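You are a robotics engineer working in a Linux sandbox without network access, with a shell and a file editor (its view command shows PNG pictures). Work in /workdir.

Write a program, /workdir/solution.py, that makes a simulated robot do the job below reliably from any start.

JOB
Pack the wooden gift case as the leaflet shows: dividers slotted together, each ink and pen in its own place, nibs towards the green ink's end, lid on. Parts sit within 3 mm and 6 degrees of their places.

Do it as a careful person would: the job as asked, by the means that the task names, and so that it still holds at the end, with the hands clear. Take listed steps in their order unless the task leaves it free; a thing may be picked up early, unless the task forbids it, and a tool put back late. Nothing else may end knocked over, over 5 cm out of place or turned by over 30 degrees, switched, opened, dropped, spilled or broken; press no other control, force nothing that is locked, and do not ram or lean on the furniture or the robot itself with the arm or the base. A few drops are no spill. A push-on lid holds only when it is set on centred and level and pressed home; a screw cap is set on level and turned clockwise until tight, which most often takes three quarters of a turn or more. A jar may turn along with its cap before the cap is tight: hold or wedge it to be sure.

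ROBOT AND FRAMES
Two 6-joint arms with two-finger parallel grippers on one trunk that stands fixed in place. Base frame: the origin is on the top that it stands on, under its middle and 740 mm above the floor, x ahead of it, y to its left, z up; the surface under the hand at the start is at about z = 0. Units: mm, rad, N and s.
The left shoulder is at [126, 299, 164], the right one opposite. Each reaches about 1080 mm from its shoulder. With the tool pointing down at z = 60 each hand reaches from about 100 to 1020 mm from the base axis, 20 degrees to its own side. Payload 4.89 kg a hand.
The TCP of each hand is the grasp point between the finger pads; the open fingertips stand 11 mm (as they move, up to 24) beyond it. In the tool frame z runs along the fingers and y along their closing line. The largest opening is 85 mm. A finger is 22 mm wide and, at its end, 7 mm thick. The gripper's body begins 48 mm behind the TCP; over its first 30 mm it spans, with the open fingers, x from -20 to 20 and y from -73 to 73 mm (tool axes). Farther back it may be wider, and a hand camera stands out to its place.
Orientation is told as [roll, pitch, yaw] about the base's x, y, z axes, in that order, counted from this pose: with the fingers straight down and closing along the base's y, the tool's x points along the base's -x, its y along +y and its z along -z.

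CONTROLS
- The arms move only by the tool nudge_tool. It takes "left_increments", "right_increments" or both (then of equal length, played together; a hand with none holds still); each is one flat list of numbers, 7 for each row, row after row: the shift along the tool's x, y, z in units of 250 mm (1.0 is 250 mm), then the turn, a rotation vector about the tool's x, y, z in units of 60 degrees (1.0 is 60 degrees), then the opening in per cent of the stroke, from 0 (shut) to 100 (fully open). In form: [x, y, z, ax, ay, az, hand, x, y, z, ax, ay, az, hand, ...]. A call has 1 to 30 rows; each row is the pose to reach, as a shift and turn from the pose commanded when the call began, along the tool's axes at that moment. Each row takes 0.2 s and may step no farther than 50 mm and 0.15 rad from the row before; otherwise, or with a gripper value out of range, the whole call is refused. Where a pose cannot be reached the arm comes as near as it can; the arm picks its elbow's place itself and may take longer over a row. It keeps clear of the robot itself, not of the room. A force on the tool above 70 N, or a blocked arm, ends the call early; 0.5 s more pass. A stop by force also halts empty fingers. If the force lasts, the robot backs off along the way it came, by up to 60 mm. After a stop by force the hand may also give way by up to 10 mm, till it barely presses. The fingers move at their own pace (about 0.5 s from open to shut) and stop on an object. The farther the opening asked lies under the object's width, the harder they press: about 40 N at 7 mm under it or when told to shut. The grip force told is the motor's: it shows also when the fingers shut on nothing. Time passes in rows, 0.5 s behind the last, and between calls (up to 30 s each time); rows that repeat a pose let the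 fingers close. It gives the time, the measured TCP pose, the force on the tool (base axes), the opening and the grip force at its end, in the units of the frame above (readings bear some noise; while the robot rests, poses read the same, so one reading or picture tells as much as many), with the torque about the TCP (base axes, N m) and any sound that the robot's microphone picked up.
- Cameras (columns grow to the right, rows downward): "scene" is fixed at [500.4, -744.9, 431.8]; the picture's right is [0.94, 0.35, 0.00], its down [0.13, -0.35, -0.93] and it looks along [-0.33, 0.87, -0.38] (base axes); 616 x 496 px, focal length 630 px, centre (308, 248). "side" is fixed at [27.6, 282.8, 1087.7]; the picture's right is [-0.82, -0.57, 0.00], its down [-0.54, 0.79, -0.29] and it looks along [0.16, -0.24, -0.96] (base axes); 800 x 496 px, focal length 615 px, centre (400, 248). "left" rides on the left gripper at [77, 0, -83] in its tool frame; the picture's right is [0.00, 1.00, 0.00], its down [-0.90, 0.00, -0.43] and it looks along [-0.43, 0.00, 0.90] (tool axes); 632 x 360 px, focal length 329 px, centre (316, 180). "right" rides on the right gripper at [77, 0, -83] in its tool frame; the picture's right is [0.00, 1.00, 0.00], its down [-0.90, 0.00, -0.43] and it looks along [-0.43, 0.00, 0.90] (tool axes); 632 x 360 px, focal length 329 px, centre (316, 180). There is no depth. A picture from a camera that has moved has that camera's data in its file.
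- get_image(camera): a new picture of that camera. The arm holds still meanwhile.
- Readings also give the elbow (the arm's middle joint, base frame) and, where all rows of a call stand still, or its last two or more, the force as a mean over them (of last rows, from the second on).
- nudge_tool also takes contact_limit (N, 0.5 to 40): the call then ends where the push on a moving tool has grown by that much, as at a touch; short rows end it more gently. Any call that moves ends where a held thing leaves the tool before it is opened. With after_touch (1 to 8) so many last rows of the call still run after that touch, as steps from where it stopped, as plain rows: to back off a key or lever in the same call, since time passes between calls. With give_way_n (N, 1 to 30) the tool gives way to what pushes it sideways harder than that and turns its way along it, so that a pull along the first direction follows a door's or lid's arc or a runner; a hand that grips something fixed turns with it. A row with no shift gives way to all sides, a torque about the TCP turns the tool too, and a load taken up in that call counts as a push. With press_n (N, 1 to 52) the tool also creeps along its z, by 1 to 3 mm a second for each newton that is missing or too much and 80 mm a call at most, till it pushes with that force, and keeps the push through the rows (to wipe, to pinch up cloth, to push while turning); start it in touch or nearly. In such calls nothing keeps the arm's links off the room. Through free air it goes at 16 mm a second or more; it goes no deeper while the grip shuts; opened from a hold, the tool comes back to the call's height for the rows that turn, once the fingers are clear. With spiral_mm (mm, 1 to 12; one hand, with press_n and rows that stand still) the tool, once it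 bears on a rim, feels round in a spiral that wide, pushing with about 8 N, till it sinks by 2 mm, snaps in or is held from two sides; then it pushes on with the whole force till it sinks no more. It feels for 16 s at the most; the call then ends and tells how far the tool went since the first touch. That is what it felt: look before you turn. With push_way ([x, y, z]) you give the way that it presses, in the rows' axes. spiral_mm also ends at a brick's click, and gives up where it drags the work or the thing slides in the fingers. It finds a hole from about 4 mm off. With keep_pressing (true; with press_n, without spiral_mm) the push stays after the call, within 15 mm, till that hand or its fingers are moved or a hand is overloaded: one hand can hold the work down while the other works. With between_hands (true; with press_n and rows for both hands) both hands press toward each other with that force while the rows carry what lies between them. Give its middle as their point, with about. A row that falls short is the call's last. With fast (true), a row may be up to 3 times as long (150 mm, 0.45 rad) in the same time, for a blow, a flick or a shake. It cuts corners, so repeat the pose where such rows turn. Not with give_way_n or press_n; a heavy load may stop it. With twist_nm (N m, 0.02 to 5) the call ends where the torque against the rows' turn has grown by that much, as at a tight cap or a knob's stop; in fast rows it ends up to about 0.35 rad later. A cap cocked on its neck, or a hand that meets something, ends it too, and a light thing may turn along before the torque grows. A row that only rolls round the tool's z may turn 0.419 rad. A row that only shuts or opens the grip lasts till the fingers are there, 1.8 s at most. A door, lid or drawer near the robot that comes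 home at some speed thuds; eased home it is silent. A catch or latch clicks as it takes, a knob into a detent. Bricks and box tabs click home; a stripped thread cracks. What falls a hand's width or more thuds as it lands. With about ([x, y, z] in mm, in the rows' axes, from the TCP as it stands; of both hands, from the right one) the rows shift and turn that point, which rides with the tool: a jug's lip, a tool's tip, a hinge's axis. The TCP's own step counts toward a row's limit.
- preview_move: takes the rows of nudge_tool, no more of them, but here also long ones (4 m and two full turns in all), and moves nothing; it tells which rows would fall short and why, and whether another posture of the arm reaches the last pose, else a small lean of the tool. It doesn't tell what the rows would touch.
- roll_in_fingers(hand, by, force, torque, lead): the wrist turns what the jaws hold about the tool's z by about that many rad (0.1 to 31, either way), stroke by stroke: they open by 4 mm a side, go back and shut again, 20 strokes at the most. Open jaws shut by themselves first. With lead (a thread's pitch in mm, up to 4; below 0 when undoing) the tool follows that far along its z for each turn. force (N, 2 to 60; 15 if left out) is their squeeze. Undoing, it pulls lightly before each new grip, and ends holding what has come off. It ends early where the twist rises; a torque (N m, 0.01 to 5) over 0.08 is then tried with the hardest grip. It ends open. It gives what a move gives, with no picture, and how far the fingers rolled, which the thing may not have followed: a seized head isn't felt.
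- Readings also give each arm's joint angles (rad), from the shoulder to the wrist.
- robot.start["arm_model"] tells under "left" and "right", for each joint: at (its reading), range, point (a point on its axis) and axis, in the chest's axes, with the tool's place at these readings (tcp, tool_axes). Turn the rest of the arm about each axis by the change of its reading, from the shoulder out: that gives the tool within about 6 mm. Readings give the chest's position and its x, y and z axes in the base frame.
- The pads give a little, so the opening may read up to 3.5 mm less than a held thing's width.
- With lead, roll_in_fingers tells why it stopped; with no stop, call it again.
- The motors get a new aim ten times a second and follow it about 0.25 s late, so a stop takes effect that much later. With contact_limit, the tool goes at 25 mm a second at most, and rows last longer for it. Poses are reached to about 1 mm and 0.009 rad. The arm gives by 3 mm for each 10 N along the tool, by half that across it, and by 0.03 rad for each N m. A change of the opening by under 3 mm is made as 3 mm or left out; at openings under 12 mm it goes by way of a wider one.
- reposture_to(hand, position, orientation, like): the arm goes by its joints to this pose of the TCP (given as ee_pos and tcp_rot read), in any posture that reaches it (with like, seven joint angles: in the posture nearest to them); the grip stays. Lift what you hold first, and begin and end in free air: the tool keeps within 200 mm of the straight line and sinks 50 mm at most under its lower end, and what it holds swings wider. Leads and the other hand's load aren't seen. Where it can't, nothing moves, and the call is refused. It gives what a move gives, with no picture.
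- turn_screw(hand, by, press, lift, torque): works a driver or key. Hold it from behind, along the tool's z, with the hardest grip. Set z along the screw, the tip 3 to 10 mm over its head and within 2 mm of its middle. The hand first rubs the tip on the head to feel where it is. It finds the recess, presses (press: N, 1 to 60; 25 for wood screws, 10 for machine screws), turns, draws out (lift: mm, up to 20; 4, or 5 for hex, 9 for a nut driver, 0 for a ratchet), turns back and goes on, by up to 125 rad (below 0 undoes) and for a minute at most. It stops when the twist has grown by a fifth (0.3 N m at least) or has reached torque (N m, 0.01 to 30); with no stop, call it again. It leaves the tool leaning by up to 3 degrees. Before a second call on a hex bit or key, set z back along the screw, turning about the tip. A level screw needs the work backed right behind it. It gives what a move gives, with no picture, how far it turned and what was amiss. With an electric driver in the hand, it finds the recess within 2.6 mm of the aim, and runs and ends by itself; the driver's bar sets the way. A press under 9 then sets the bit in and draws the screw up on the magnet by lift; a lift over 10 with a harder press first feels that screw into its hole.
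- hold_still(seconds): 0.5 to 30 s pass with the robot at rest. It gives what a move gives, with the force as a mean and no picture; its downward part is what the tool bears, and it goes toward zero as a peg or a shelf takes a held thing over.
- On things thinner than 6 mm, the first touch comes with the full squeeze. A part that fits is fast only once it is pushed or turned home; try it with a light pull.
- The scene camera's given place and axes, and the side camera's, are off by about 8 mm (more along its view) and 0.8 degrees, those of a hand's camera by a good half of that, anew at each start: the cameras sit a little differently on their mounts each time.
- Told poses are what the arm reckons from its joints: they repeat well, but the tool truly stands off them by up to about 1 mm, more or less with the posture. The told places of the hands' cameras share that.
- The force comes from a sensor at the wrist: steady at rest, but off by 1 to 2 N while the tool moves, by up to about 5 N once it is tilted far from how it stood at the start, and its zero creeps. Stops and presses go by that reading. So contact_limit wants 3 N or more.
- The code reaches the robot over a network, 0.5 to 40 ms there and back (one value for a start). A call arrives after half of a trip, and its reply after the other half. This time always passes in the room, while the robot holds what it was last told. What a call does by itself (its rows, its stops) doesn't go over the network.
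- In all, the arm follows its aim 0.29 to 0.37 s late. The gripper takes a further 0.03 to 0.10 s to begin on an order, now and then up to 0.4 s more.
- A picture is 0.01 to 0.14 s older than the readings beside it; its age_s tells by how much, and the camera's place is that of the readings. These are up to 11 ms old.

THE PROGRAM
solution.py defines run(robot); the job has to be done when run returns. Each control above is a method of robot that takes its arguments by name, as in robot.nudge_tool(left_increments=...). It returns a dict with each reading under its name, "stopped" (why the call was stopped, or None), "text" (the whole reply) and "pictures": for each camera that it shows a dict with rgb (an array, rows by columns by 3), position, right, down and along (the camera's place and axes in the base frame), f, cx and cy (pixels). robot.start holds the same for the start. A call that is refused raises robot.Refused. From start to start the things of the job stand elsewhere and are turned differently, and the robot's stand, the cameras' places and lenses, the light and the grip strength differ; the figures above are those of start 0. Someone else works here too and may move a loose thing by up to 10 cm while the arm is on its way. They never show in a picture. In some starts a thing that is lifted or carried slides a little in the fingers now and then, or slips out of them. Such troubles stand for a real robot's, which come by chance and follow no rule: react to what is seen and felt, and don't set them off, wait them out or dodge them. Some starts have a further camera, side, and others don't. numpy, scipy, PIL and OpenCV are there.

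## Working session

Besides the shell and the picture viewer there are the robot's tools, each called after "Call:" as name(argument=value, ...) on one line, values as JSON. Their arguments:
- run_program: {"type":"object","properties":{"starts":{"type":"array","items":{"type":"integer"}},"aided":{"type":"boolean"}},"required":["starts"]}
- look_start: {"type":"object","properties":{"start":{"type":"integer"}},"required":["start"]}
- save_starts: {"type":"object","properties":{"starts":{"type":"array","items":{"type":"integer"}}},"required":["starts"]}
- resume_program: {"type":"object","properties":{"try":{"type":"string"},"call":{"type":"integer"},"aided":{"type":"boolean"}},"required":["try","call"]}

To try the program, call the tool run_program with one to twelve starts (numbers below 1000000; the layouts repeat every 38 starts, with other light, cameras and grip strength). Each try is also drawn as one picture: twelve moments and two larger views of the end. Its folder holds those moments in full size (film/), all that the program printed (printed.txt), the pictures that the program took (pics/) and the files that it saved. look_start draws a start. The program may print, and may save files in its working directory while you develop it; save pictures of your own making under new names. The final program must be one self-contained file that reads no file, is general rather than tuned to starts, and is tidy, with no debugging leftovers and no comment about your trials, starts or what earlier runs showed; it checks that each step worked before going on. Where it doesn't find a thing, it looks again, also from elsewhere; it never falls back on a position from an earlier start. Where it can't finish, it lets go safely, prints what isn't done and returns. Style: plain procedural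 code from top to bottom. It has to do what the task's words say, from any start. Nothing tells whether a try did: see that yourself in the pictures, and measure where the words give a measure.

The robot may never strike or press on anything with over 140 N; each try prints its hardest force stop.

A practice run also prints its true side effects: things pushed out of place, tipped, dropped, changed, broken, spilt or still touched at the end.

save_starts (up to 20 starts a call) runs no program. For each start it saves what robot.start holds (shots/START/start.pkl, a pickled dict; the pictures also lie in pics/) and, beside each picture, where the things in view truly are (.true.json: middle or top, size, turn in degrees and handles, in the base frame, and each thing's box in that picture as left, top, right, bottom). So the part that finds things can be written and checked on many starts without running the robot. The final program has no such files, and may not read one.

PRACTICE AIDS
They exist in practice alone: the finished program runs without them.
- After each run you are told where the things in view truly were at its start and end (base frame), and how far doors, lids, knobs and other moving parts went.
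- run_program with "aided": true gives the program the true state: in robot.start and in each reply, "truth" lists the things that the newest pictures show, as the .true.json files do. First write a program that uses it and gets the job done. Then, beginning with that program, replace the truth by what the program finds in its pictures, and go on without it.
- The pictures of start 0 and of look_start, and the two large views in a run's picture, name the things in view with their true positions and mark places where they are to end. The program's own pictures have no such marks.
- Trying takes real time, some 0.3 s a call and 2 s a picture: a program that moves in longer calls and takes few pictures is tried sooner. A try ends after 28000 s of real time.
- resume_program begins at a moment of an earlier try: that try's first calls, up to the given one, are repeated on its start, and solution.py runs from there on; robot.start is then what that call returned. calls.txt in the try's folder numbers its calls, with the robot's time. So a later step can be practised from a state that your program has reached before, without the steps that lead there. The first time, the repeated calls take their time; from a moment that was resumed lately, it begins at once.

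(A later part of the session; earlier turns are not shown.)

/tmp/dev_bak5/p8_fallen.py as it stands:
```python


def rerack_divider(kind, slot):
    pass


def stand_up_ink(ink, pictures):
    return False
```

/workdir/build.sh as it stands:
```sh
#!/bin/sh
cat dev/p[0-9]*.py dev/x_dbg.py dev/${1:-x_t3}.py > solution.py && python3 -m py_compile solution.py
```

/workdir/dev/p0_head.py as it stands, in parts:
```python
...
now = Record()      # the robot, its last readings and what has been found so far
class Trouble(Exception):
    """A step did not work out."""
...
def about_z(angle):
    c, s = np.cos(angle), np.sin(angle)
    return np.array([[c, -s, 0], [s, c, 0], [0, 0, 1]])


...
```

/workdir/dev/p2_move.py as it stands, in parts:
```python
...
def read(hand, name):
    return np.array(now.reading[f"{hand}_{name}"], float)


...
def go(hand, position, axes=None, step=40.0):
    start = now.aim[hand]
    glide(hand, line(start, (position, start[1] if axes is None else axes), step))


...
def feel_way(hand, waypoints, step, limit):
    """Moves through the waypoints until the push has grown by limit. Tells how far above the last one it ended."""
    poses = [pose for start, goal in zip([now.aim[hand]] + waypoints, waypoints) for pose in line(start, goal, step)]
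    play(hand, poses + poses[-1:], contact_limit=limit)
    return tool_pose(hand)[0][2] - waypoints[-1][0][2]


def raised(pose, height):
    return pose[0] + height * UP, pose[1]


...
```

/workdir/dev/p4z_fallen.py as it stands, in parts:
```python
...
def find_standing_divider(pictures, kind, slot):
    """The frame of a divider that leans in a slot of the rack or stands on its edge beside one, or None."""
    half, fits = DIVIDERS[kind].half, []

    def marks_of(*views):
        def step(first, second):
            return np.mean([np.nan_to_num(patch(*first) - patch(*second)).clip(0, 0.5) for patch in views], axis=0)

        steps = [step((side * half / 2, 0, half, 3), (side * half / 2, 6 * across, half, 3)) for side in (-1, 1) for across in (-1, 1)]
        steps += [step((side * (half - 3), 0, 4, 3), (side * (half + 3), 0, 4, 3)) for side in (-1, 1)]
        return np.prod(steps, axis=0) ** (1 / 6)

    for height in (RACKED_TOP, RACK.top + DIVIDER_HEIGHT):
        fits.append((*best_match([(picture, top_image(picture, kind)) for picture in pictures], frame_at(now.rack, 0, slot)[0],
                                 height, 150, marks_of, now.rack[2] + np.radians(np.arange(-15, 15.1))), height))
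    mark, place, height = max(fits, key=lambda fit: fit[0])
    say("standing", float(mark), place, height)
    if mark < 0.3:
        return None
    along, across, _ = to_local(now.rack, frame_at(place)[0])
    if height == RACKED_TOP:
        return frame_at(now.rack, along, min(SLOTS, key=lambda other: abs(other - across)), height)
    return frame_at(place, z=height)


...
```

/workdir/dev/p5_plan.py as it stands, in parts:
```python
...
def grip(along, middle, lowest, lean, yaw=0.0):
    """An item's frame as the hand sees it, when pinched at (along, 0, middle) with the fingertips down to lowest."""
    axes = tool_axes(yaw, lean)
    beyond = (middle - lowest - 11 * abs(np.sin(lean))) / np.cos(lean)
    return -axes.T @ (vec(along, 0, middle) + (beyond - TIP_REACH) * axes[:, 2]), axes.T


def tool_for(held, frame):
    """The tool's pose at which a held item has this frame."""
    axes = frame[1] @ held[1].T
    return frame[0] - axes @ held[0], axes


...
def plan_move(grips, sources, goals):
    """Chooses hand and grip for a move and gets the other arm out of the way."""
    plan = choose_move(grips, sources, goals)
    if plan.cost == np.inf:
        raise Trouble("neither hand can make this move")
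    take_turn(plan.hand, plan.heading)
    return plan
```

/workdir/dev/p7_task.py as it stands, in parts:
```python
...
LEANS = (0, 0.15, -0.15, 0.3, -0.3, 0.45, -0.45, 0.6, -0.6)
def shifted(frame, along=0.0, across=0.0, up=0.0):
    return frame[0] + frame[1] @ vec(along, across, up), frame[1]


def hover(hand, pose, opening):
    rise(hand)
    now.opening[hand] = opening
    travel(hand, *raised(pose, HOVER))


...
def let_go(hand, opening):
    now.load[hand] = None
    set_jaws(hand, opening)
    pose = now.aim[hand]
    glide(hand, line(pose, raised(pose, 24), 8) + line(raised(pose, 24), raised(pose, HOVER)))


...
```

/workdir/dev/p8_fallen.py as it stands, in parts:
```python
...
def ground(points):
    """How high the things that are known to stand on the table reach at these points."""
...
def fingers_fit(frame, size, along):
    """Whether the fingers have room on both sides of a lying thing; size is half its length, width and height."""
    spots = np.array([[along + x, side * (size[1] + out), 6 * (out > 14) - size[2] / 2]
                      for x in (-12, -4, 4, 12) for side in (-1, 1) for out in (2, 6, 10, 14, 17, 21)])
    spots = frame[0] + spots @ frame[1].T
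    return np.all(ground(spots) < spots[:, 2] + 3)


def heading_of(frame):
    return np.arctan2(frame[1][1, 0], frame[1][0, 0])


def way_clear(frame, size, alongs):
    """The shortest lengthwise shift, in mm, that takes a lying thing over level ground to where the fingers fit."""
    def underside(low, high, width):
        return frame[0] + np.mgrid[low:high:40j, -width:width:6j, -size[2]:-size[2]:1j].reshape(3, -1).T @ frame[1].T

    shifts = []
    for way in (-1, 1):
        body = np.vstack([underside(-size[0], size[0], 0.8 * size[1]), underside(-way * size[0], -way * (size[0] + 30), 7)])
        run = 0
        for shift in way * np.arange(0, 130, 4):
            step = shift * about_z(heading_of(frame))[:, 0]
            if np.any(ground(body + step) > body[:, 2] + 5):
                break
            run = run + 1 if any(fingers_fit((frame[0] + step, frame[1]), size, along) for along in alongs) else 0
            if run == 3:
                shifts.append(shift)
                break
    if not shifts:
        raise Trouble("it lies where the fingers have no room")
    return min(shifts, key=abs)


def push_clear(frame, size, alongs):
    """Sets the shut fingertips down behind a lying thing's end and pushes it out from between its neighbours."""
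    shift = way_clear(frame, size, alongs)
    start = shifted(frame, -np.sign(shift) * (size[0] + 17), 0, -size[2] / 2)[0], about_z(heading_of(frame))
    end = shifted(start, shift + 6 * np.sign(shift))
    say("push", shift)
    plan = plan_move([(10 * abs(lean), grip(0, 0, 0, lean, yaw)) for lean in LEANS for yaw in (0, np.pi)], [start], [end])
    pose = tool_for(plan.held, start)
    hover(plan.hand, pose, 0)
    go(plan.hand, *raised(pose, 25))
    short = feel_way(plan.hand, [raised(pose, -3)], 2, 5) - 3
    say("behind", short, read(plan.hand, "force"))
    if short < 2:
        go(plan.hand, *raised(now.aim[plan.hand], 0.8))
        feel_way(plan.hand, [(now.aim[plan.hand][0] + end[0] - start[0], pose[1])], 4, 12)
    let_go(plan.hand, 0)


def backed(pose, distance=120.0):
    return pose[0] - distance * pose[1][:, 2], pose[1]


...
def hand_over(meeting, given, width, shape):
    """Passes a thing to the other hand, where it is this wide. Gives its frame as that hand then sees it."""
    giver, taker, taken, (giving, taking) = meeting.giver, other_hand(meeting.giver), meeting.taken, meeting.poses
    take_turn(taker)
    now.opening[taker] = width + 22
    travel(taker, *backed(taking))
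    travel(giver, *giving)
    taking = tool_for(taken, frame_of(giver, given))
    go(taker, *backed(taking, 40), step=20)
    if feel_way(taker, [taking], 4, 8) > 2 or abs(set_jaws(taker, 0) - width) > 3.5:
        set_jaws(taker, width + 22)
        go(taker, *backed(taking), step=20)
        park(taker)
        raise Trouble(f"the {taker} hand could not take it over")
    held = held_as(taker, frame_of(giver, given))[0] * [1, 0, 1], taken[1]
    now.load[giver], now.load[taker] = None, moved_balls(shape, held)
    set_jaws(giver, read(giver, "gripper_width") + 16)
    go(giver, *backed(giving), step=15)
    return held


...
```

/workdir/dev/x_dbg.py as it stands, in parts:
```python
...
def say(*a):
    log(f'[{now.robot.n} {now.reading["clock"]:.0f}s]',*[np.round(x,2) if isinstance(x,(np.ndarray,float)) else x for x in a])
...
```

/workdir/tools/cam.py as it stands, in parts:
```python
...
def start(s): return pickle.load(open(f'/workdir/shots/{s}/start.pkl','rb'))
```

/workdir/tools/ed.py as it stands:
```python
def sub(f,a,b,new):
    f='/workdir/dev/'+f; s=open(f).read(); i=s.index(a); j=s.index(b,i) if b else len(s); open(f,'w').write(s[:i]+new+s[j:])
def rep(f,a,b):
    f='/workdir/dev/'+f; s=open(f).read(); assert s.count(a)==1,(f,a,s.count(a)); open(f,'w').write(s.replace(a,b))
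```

```bash
cd /workdir && sed -n '271,290p' runs/026_start15/calls.txt | tr '\n' ';'; echo; sed -n '307,325p' runs/026_start15/calls.txt | tr '\n' ';'; cat > dev/x_r.py <<'E'
def run(robot):
    print('\n'.join(l for l in robot.start['text'].split('\n') if 'ee_pos' in l or 'force' in l or 'width' in l or 'stop' in l))
    r=robot.hold_still(seconds=0.5)
    robot.get_image(camera='right'); robot.get_image(camera='left'); r=robot.get_image(camera='scene')
    for t in r['truth']['things'] if isinstance(r['truth'],dict) else r['truth']:
        if 'notched' in t['name']: print({k:t[k] for k in ('name','centre','yaw','tilt','foot_top_z')})
E
./build.sh x_r
```

```text
271 401.4 s preview_move;272 404.8 s nudge_tool;273 406.2 s nudge_tool;274 408.1 s nudge_tool;275 409.5 s nudge_tool;276 411.9 s nudge_tool;277 413.1 s nudge_tool;278 413.2 s preview_move;279 418.2 s nudge_tool;280 418.2 s preview_move;281 420.9 s nudge_tool;282 420.9 s preview_move;283 425.3 s nudge_tool;284 427.3 s nudge_tool;285 429.8 s nudge_tool;286 431.0 s nudge_tool;287 433.2 s nudge_tool;288 433.2 s preview_move;289 437.0 s nudge_tool;290 437.1 s preview_move;
307 464.6 s preview_move;308 468.0 s nudge_tool;309 469.4 s nudge_tool;310 471.1 s nudge_tool;311 472.5 s nudge_tool;312 474.9 s nudge_tool;313 476.1 s nudge_tool;314 476.1 s preview_move;315 481.1 s nudge_tool;316 481.2 s preview_move;317 485.0 s nudge_tool;318 485.0 s preview_move;319 489.4 s nudge_tool;320 491.4 s nudge_tool;321 494.4 s nudge_tool;322 495.9 s nudge_tool;323 497.3 s nudge_tool;324 499.9 s nudge_tool;325 499.9 s preview_move;
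```

Call:
resume_program(try="026_start15", call=285, aided=true)

```text
start 15: the program ran to its end; ended at 431 s after 4 calls; force stops 0; side effects: gift cross3 is still touched; picture: runs/027_start15/film.png
truly, at the start (base frame, mm): wooden gift case middle [199.0, 75.0, 18.0], turned -57.0 degrees; long divider middle [365.0, 300.0, 19.0], turned -90.0 degrees; long divider middle [405.0, 300.0, 19.0], turned -90.0 degrees; notched divider middle [245.0, 300.0, 19.0], turned -90.0 degrees; notched divider middle [285.0, 300.0, 19.0], turned -90.0 degrees; notched divider middle [325.0, 300.0, 19.0], turned -90.0 degrees; small red ink bottle middle [357.0, -262.0, 26.0], turned 53.0 degrees; small orange ink bottle middle [498.0, -400.0, 26.0], turned 113.0 degrees; small yellow ink bottle middle [487.0, -27.0, 26.0], turned 174.0 degrees; small green ink bottle middle [428.0, 31.0, 26.0], turned -83.0 degrees; small teal ink bottle middle [275.0, -127.0, 26.0], turned -39.0 degrees; small blue ink bottle middle [143.0, -260.0, 26.0], turned 158.0 degrees; small purple ink bottle middle [223.0, -297.0, 26.0], turned 25.0 degrees; small pink ink bottle middle [493.0, 47.0, 26.0], turned 73.0 degrees; blue gift pen middle [469.0, 359.0, 23.0], turned -88.0 degrees; red gift pen middle [512.0, 340.0, 23.0], turned -90.0 degrees
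truly, at the end (base frame, mm): wooden gift case middle [200.0, 72.0, 18.0], turned -57.0 degrees; long divider middle [227.0, 90.0, 20.0], turned 123.0 degrees; long divider middle [174.0, 55.0, 20.0], turned 123.0 degrees; notched divider middle [245.0, 300.0, 19.0], turned -90.0 degrees; notched divider middle [286.0, 300.0, 19.0], turned -90.0 degrees; notched divider middle [392.0, 2.0, 225.0], turned 4.0 degrees; small red ink bottle middle [357.0, -262.0, 26.0], turned 53.0 degrees; small orange ink bottle middle [498.0, -400.0, 26.0], turned 113.0 degrees; small yellow ink bottle middle [487.0, -27.0, 26.0], turned 174.0 degrees; small green ink bottle middle [428.0, 31.0, 26.0], turned -83.0 degrees; small teal ink bottle middle [275.0, -127.0, 26.0], turned -39.0 degrees; small blue ink bottle middle [143.0, -260.0, 26.0], turned 158.0 degrees; small purple ink bottle middle [223.0, -297.0, 26.0], turned 25.0 degrees; small pink ink bottle middle [493.0, 47.0, 26.0], turned 73.0 degrees; blue gift pen middle [469.0, 359.0, 23.0], turned -88.0 degrees; red gift pen middle [512.0, 340.0, 23.0], turned -90.0 degrees
left_ee_pos: [455.0, 23.2, 249.0]
left_force: [-0.9, -0.6, -0.4]
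left_gripper_width: 29.3
left_gripper_force: 31.9
right_ee_pos: [384.7, -16.9, 258.9]
right_force: [0.0, -0.9, 1.8]
right_gripper_width: 25.9
right_gripper_force: 0.0
stopped in row 9 (right hand): the force on the tool changed by as much as was asked; the commanded pose now lies on the row's line, as far along as the tool got
{'name': 'notched divider', 'centre': [245.0, 300.0, 19.0], 'yaw': -90.0, 'tilt': 0, 'foot_top_z': [4.0, 33.0]}
{'name': 'notched divider', 'centre': [286.0, 300.0, 19.0], 'yaw': -90.0, 'tilt': 0, 'foot_top_z': [4.0, 33.0]}
{'name': 'notched divider', 'centre': [392.0, 2.0, 225.0], 'yaw': 4.0, 'tilt': 46, 'foot_top_z': [205.0, 246.0]}
```

```bash
cd /workdir && python3 - <<'E'
exec(open('/workdir/tools/ed.py').read())
rep('p4z_fallen.py','    if mark < 0.3:\n','    if mark < 0.27:\n')
sub('p8_fallen.py','def way_clear','def backed','''def way_clear(frame, size, alongs):
    """The shortest lengthwise shift that takes a lying thing over level ground to where the fingers fit,
    and whether they have room to push it there from behind."""
    def runs_into_something(low, high, width, step):
        points = frame[0] + step + np.mgrid[low:high:40j, -width:width:6j, -size[2]:-size[2]:1j].reshape(3, -1).T @ frame[1].T
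        return np.any(ground(points) > points[:, 2] + 5)

    ways = []
    for way in (-1, 1):
        run, behind = 0, True
        for shift in way * np.arange(0, 130, 4):
            step = shift * about_z(heading_of(frame))[:, 0]
            behind = behind and not runs_into_something(-way * size[0], -way * (size[0] + 30), 7, step)
            if runs_into_something(-size[0], size[0], 0.8 * size[1], step):
                break
            run = run + 1 if any(fingers_fit((frame[0] + step, frame[1]), size, along) for along in alongs) else 0
            if run == 3:
                ways.append((abs(shift) - 60 * behind, shift, behind))
                break
    if not ways:
        raise Trouble("it lies where the fingers have no room")
    return min(ways)[1:]


def push_clear(frame, size, alongs):
    """Pushes a lying thing out from between its neighbours with the shut fingertips, from behind or else from on top."""
    shift, behind = way_clear(frame, size, alongs)
    spot = (size[0] + 17, -size[2] / 2) if behind else (size[0] / 2, size[2])
    start = shifted(frame, -np.sign(shift) * spot[0], 0, spot[1])[0], about_z(heading_of(frame))
    end = shifted(start, shift + 6 * np.sign(shift) if behind else 1.6 * shift)      # on top they also slide over it
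    say("push", shift, behind)
    plan = plan_move([(10 * abs(lean), grip(0, 0, 0, lean, yaw)) for lean in LEANS for yaw in (0, np.pi)], [start], [end])
    pose = tool_for(plan.held, start)
    hover(plan.hand, pose, 0)
    go(plan.hand, *raised(pose, 25))
    short = feel_way(plan.hand, [raised(pose, -6)], 2, 5) - 6
    say("behind", short, read(plan.hand, "force"))
    if short < (2 if behind else 10):
        go(plan.hand, *raised(now.aim[plan.hand], 0.8 if behind else -1.5))
        feel_way(plan.hand, [(now.aim[plan.hand][0] + end[0] - start[0], pose[1])], 4, 12)
    let_go(plan.hand, 0)


''')
s=open('/workdir/dev/p8_fallen.py').read().replace('width + 22','width + 45'); open('/workdir/dev/p8_fallen.py','w').write(s)
E
./build.sh x_d
```

```text
(no output)
```

Call:
run_program(starts=[11,6,2,33,16,4], aided=true)

```text
start 11: the program ran to its end; ended at 663 s after 426 calls; force stops 0; side effects: none; picture: runs/028_start11/film.png
truly, at the start (base frame, mm): wooden gift case middle [329.0, -15.0, 18.0], turned -165.0 degrees; long divider middle [365.0, 200.0, 19.0], turned -90.0 degrees; long divider middle [405.0, 200.0, 19.0], turned -90.0 degrees; notched divider middle [245.0, 200.0, 19.0], turned -90.0 degrees; notched divider middle [285.0, 200.0, 19.0], turned -90.0 degrees; notched divider middle [325.0, 200.0, 19.0], turned -90.0 degrees; small red ink bottle middle [188.0, -175.0, 26.0], turned 16.0 degrees; small orange ink bottle middle [280.0, -177.0, 26.0], turned -110.0 degrees; small yellow ink bottle middle [482.0, -100.0, 26.0], turned 99.0 degrees; small green ink bottle middle [347.0, -214.0, 26.0], turned 91.0 degrees; small teal ink bottle middle [440.0, -287.0, 26.0], turned 59.0 degrees; small blue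 ink bottle middle [306.0, -463.0, 26.0], turned 98.0 degrees; small purple ink bottle middle [122.0, 2.0, 26.0], turned 83.0 degrees; small pink ink bottle middle [131.0, -288.0, 26.0], turned 160.0 degrees; blue gift pen middle [466.0, 255.0, 23.0], turned -92.0 degrees; red gift pen middle [512.0, 240.0, 23.0], turned -90.0 degrees
truly, at the end (base frame, mm): wooden gift case middle [326.0, -15.0, 18.0], turned -165.0 degrees; long divider middle [335.0, -46.0, 20.0], turned -165.0 degrees; long divider middle [318.0, 16.0, 20.0], turned 15.0 degrees; notched divider middle [284.0, -26.0, 20.0], turned -75.0 degrees; notched divider middle [369.0, -3.0, 20.0], turned -76.0 degrees; notched divider middle [326.0, -14.0, 20.0], turned -75.0 degrees; small red ink bottle middle [188.0, -175.0, 26.0], turned 16.0 degrees; small orange ink bottle middle [280.0, -177.0, 26.0], turned -110.0 degrees; small yellow ink bottle middle [482.0, -100.0, 26.0], turned 99.0 degrees; small green ink bottle middle [347.0, -214.0, 26.0], turned 91.0 degrees; small teal ink bottle middle [440.0, -287.0, 26.0], turned 59.0 degrees; small blue ink bottle middle [306.0, -463.0, 26.0], turned 98.0 degrees; small purple ink bottle middle [122.0, 2.0, 26.0], turned 83.0 degrees; small pink ink bottle middle [131.0, -288.0, 26.0], turned 160.0 degrees; blue gift pen middle [466.0, 255.0, 23.0], turned -92.0 degrees; red gift pen middle [512.0, 240.0, 23.0], turned -90.0 degrees
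long divider 1: DROPPED on purpose
long divider 2: DROPPED on purpose
notched divider 1: DROPPED on purpose
notched divider 1: it does not stand in its slot of the rack
notched divider 2: DROPPED on purpose
notched divider 2: it does not stand in its slot of the rack
notched divider 2: it had to be pushed clear of its neighbours
notched divider 3: DROPPED on purpose
The case is packed and closed.

start 6: the program ran to its end; ended at 492 s after 327 calls; force stops 0; side effects: none; picture: runs/028_start6/film.png
truly, at the start (base frame, mm): wooden gift case middle [126.0, 176.0, 18.0], turned -74.0 degrees; long divider middle [365.0, 400.0, 19.0], turned -90.0 degrees; long divider middle [405.0, 400.0, 19.0], turned -90.0 degrees; notched divider middle [245.0, 400.0, 19.0], turned -90.0 degrees; notched divider middle [285.0, 400.0, 19.0], turned -90.0 degrees; notched divider middle [325.0, 400.0, 19.0], turned -90.0 degrees; small red ink bottle middle [279.0, 195.0, 26.0], turned 137.0 degrees; small orange ink bottle middle [108.0, -250.0, 26.0], turned 17.0 degrees; small yellow ink bottle middle [412.0, 199.0, 26.0], turned 130.0 degrees; small green ink bottle middle [285.0, 56.0, 26.0], turned 140.0 degrees; small teal ink bottle middle [174.0, -166.0, 26.0], turned 102.0 degrees; small blue ink bottle middle [209.0, -10.0, 26.0], turned 9.0 degrees; small purple ink bottle middle [296.0, -132.0, 26.0], turned -86.0 degrees; small pink ink bottle middle [316.0, -11.0, 26.0], turned 155.0 degrees; blue gift pen middle [468.0, 440.0, 23.0], turned -90.0 degrees; red gift pen middle [512.0, 439.0, 23.0], turned -77.0 degrees
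truly, at the end (base frame, mm): wooden gift case middle [128.0, 171.0, 18.0], turned -74.0 degrees; long divider middle [158.0, 179.0, 20.0], turned -74.0 degrees; long divider middle [97.0, 162.0, 20.0], turned 106.0 degrees; notched divider middle [246.0, 397.0, 19.0], turned -90.0 degrees; notched divider middle [286.0, 400.0, 19.0], turned -90.0 degrees; notched divider middle [196.0, 439.0, 10.0], turned 54.0 degrees; small red ink bottle middle [279.0, 195.0, 26.0], turned 137.0 degrees; small orange ink bottle middle [108.0, -250.0, 26.0], turned 17.0 degrees; small yellow ink bottle middle [412.0, 199.0, 26.0], turned 130.0 degrees; small green ink bottle middle [285.0, 56.0, 26.0], turned 140.0 degrees; small teal ink bottle middle [174.0, -166.0, 26.0], turned 102.0 degrees; small blue ink bottle middle [209.0, -10.0, 26.0], turned 9.0 degrees; small purple ink bottle middle [296.0, -132.0, 26.0], turned -86.0 degrees; small pink ink bottle middle [316.0, -11.0, 26.0], turned 155.0 degrees; blue gift pen middle [468.0, 440.0, 23.0], turned -90.0 degrees; red gift pen middle [512.0, 439.0, 23.0], turned -77.0 degrees
long divider 1: DROPPED on purpose
long divider 1: it had to be pushed clear of its neighbours
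long divider 2: DROPPED on purpose
notched divider 1: DROPPED on purpose
notched divider 1: it does not stand in its slot of the rack
notched divider 1: it does not stand in its slot of the rack
notched divider 1: it lies where the fingers have no room
notched divider 1: it lies where the fingers have no room
notched divider 1: it does not stand in its slot of the rack
notched divider 1: it lies where the fingers have no room
Not done: notched divider 1, notched divider 2, notched divider 3

start 2: the program ran to its end; ended at 236 s after 190 calls; force stops 0; side effects: none; picture: runs/028_start2/film.png
truly, at the start (base frame, mm): wooden gift case middle [300.0, 142.0, 18.0], turned 92.0 degrees; long divider middle [315.0, 350.0, 19.0], turned -90.0 degrees; long divider middle [355.0, 350.0, 19.0], turned -90.0 degrees; notched divider middle [195.0, 350.0, 19.0], turned -90.0 degrees; notched divider middle [235.0, 350.0, 19.0], turned -90.0 degrees; notched divider middle [275.0, 350.0, 19.0], turned -90.0 degrees; small red ink bottle middle [172.0, -19.0, 26.0], turned 157.0 degrees; small orange ink bottle middle [144.0, -292.0, 26.0], turned -21.0 degrees; small yellow ink bottle middle [274.0, -386.0, 26.0], turned 59.0 degrees; small green ink bottle middle [421.0, -22.0, 26.0], turned -167.0 degrees; small teal ink bottle middle [165.0, -141.0, 26.0], turned -6.0 degrees; small blue ink bottle middle [53.0, 85.0, 26.0], turned 7.0 degrees; small purple ink bottle middle [323.0, -22.0, 26.0], turned -46.0 degrees; small pink ink bottle middle [152.0, 111.0, 26.0], turned 13.0 degrees; blue gift pen middle [418.0, 390.0, 23.0], turned -90.0 degrees; red gift pen middle [462.0, 390.0, 23.0], turned -90.0 degrees
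truly, at the end (base frame, mm): wooden gift case middle [300.0, 142.0, 18.0], turned 92.0 degrees; long divider middle [312.0, 350.0, 19.0], turned -90.0 degrees; long divider middle [332.0, 368.0, 14.0], turned -90.0 degrees; notched divider middle [195.0, 350.0, 19.0], turned -90.0 degrees; notched divider middle [235.0, 350.0, 19.0], turned -90.0 degrees; notched divider middle [275.0, 350.0, 19.0], turned -90.0 degrees; small red ink bottle middle [172.0, -19.0, 26.0], turned 157.0 degrees; small orange ink bottle middle [144.0, -292.0, 26.0], turned -21.0 degrees; small yellow ink bottle middle [274.0, -386.0, 26.0], turned 59.0 degrees; small green ink bottle middle [421.0, -22.0, 26.0], turned -167.0 degrees; small teal ink bottle middle [165.0, -141.0, 26.0], turned -6.0 degrees; small blue ink bottle middle [53.0, 85.0, 26.0], turned 7.0 degrees; small purple ink bottle middle [323.0, -22.0, 26.0], turned -46.0 degrees; small pink ink bottle middle [152.0, 111.0, 26.0], turned 13.0 degrees; blue gift pen middle [418.0, 390.0, 23.0], turned -90.0 degrees; red gift pen middle [462.0, 390.0, 23.0], turned -90.0 degrees
long divider 1: DROPPED on purpose
long divider 1: it does not stand in its slot of the rack
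long divider 1: it does not stand in its slot of the rack
long divider 1: it does not stand in its slot of the rack
long divider 1: it does not stand in its slot of the rack
long divider 1: it does not stand in its slot of the rack
long divider 1: it had to be pushed clear of its neighbours
Not done: long divider 1, long divider 2, notched divider 1, notched divider 2, notched divider 3

start 33: the program ran to its end; ended at 692 s after 447 calls; force stops 0; side effects: none; picture: runs/028_start33/film.png
truly, at the start (base frame, mm): wooden gift case middle [197.0, 107.0, 18.0], turned -3.0 degrees; long divider middle [315.0, 350.0, 19.0], turned -90.0 degrees; long divider middle [355.0, 350.0, 19.0], turned -90.0 degrees; notched divider middle [195.0, 350.0, 19.0], turned -90.0 degrees; notched divider middle [235.0, 350.0, 19.0], turned -90.0 degrees; notched divider middle [275.0, 350.0, 19.0], turned -90.0 degrees; small red ink bottle middle [113.0, -201.0, 26.0], turned -84.0 degrees; small orange ink bottle middle [190.0, -131.0, 26.0], turned 78.0 degrees; small yellow ink bottle middle [263.0, -69.0, 26.0], turned 144.0 degrees; small green ink bottle middle [251.0, -262.0, 26.0], turned -60.0 degrees; small teal ink bottle middle [193.0, -384.0, 26.0], turned -35.0 degrees; small blue ink bottle middle [405.0, 0.0, 26.0], turned 120.0 degrees; small purple ink bottle middle [329.0, -25.0, 26.0], turned 180.0 degrees; small pink ink bottle middle [401.0, -77.0, 26.0], turned -130.0 degrees; blue gift pen middle [418.0, 390.0, 23.0], turned -90.0 degrees; red gift pen middle [461.0, 408.0, 23.0], turned -98.0 degrees
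truly, at the end (base frame, mm): wooden gift case middle [193.0, 102.0, 18.0], turned -2.0 degrees; long divider middle [194.0, 134.0, 20.0], turned 178.0 degrees; long divider middle [192.0, 70.0, 20.0], turned -2.0 degrees; notched divider middle [237.0, 100.0, 20.0], turned -92.0 degrees; notched divider middle [149.0, 104.0, 20.0], turned 88.0 degrees; notched divider middle [193.0, 102.0, 20.0], turned 88.0 degrees; small red ink bottle middle [113.0, -201.0, 26.0], turned -84.0 degrees; small orange ink bottle middle [190.0, -131.0, 26.0], turned 78.0 degrees; small yellow ink bottle middle [263.0, -69.0, 26.0], turned 144.0 degrees; small green ink bottle middle [251.0, -262.0, 26.0], turned -60.0 degrees; small teal ink bottle middle [193.0, -384.0, 26.0], turned -35.0 degrees; small blue ink bottle middle [405.0, 0.0, 26.0], turned 120.0 degrees; small purple ink bottle middle [329.0, -25.0, 26.0], turned 180.0 degrees; small pink ink bottle middle [401.0, -77.0, 26.0], turned -130.0 degrees; blue gift pen middle [418.0, 390.0, 23.0], turned -90.0 degrees; red gift pen middle [461.0, 408.0, 23.0], turned -98.0 degrees
long divider 1: DROPPED on purpose
long divider 1: it had to be pushed clear of its neighbours
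long divider 2: DROPPED on purpose
notched divider 1: DROPPED on purpose
notched divider 2: DROPPED on purpose
notched divider 3: DROPPED on purpose
notched divider 3: neither hand can make this move
The case is packed and closed.

start 16: the program ran to its end; ended at 274 s after 199 calls; force stops 0; side effects: none; picture: runs/028_start16/film.png
truly, at the start (base frame, mm): wooden gift case middle [381.0, 31.0, 18.0], turned -178.0 degrees; long divider middle [365.0, 300.0, 19.0], turned -90.0 degrees; long divider middle [405.0, 300.0, 19.0], turned -90.0 degrees; notched divider middle [245.0, 300.0, 19.0], turned -90.0 degrees; notched divider middle [285.0, 300.0, 19.0], turned -90.0 degrees; notched divider middle [325.0, 300.0, 19.0], turned -90.0 degrees; small red ink bottle middle [222.0, -378.0, 26.0], turned -30.0 degrees; small orange ink bottle middle [309.0, -460.0, 26.0], turned -20.0 degrees; small yellow ink bottle middle [110.0, 81.0, 26.0], turned -165.0 degrees; small green ink bottle middle [179.0, 61.0, 26.0], turned -142.0 degrees; small teal ink bottle middle [233.0, -221.0, 26.0], turned -57.0 degrees; small blue ink bottle middle [194.0, -33.0, 26.0], turned 151.0 degrees; small purple ink bottle middle [185.0, -127.0, 26.0], turned 49.0 degrees; small pink ink bottle middle [250.0, -140.0, 26.0], turned 10.0 degrees; blue gift pen middle [468.0, 340.0, 23.0], turned -90.0 degrees; red gift pen middle [512.0, 340.0, 23.0], turned -90.0 degrees
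truly, at the end (base frame, mm): wooden gift case middle [381.0, 31.0, 18.0], turned -178.0 degrees; long divider middle [365.0, 300.0, 19.0], turned -90.0 degrees; long divider middle [433.0, 294.0, 14.0], turned -90.0 degrees; notched divider middle [245.0, 300.0, 19.0], turned -90.0 degrees; notched divider middle [285.0, 300.0, 19.0], turned -90.0 degrees; notched divider middle [325.0, 300.0, 19.0], turned -90.0 degrees; small red ink bottle middle [222.0, -378.0, 26.0], turned -30.0 degrees; small orange ink bottle middle [309.0, -460.0, 26.0], turned -20.0 degrees; small yellow ink bottle middle [110.0, 81.0, 26.0], turned -165.0 degrees; small green ink bottle middle [179.0, 61.0, 26.0], turned -142.0 degrees; small teal ink bottle middle [233.0, -221.0, 26.0], turned -57.0 degrees; small blue ink bottle middle [194.0, -33.0, 26.0], turned 151.0 degrees; small purple ink bottle middle [185.0, -127.0, 26.0], turned 49.0 degrees; small pink ink bottle middle [250.0, -140.0, 26.0], turned 10.0 degrees; blue gift pen middle [468.0, 340.0, 23.0], turned -90.0 degrees; red gift pen middle [512.0, 340.0, 23.0], turned -90.0 degrees
long divider 1: it slipped out of the fingers
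long divider 1: DROPPED on purpose
long divider 1: it does not stand in its slot of the rack
long divider 1: it does not stand in its slot of the rack
long divider 1: it lies where the fingers have no room
long divider 1: the fingers did not get hold of it
long divider 1: it does not stand in its slot of the rack
Not done: long divider 1, long divider 2, notched divider 1, notched divider 2, notched divider 3

start 4: the program ran to its end; ended at 722 s after 461 calls; force stops 0; side effects: none; picture: runs/028_start4/film.png
truly, at the start (base frame, mm): wooden gift case middle [333.0, 62.0, 18.0], turned 168.0 degrees; long divider middle [365.0, 300.0, 19.0], turned -90.0 degrees; long divider middle [405.0, 300.0, 19.0], turned -90.0 degrees; notched divider middle [245.0, 300.0, 19.0], turned -90.0 degrees; notched divider middle [285.0, 300.0, 19.0], turned -90.0 degrees; notched divider middle [325.0, 300.0, 19.0], turned -90.0 degrees; small red ink bottle middle [159.0, -282.0, 26.0], turned 85.0 degrees; small orange ink bottle middle [236.0, -253.0, 26.0], turned -107.0 degrees; small yellow ink bottle middle [429.0, -415.0, 26.0], turned 67.0 degrees; small green ink bottle middle [318.0, -130.0, 26.0], turned -13.0 degrees; small teal ink bottle middle [229.0, -473.0, 26.0], turned -154.0 degrees; small blue ink bottle middle [153.0, -3.0, 26.0], turned 177.0 degrees; small purple ink bottle middle [475.0, -80.0, 26.0], turned -11.0 degrees; small pink ink bottle middle [235.0, -344.0, 26.0], turned -174.0 degrees; blue gift pen middle [468.0, 340.0, 23.0], turned -90.0 degrees; red gift pen middle [512.0, 340.0, 23.0], turned -90.0 degrees
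truly, at the end (base frame, mm): wooden gift case middle [327.0, 61.0, 18.0], turned 167.0 degrees; long divider middle [334.0, 93.0, 20.0], turned -13.0 degrees; long divider middle [320.0, 30.0, 20.0], turned -13.0 degrees; notched divider middle [370.0, 52.0, 20.0], turned 77.0 degrees; notched divider middle [284.0, 71.0, 20.0], turned -103.0 degrees; notched divider middle [327.0, 61.0, 20.0], turned -103.0 degrees; small red ink bottle middle [159.0, -282.0, 26.0], turned 85.0 degrees; small orange ink bottle middle [236.0, -253.0, 26.0], turned -107.0 degrees; small yellow ink bottle middle [429.0, -415.0, 26.0], turned 67.0 degrees; small green ink bottle middle [318.0, -130.0, 26.0], turned -13.0 degrees; small teal ink bottle middle [229.0, -473.0, 26.0], turned -154.0 degrees; small purple ink bottle middle [475.0, -80.0, 26.0], turned -11.0 degrees; small pink ink bottle middle [235.0, -344.0, 26.0], turned -174.0 degrees; blue gift pen middle [468.0, 340.0, 23.0], turned -90.0 degrees; red gift pen middle [512.0, 340.0, 23.0], turned -90.0 degrees; window lid middle [495.0, -241.0, 27.0], turned -96.0 degrees
long divider 1: DROPPED on purpose
long divider 1: it does not stand in its slot of the rack
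long divider 1: it had to be pushed clear of its neighbours
long divider 2: it does not stand in its slot of the rack
long divider 2: DROPPED on purpose
notched divider 1: it slipped out of the fingers
notched divider 2: DROPPED on purpose
notched divider 2: the divider did not touch the liner
notched divider 3: DROPPED on purpose
The case is packed and closed.
```

```bash
cd /workdir && ls && cat build.sh && wc -l dev/*.py
```

```text
__pycache__
build.sh
dev
pics
runs
shots
solution.py
start0
tools
view
#!/bin/sh
cat dev/p[0-9]*.py dev/x_dbg.py dev/${1:-x_t3}.py > solution.py && python3 -m py_compile solution.py
    41 dev/base0.py
    49 dev/p0_head.py
    98 dev/p1_arm.py
   179 dev/p2_move.py
   115 dev/p3_see.py
   295 dev/p4_find.py
   139 dev/p4z_fallen.py
   128 dev/p5_plan.py
   157 dev/p6_survey.py
   354 dev/p7_task.py
   198 dev/p8_fallen.py
    65 dev/p9_run.py
  1165 dev/solution_v1.py
    19 dev/x_d.py
    50 dev/x_dbg.py
    15 dev/x_f.py
     6 dev/x_r.py
    28 dev/x_t1.py
    19 dev/x_t2.py
     3 dev/x_t3.py
  3123 total
```

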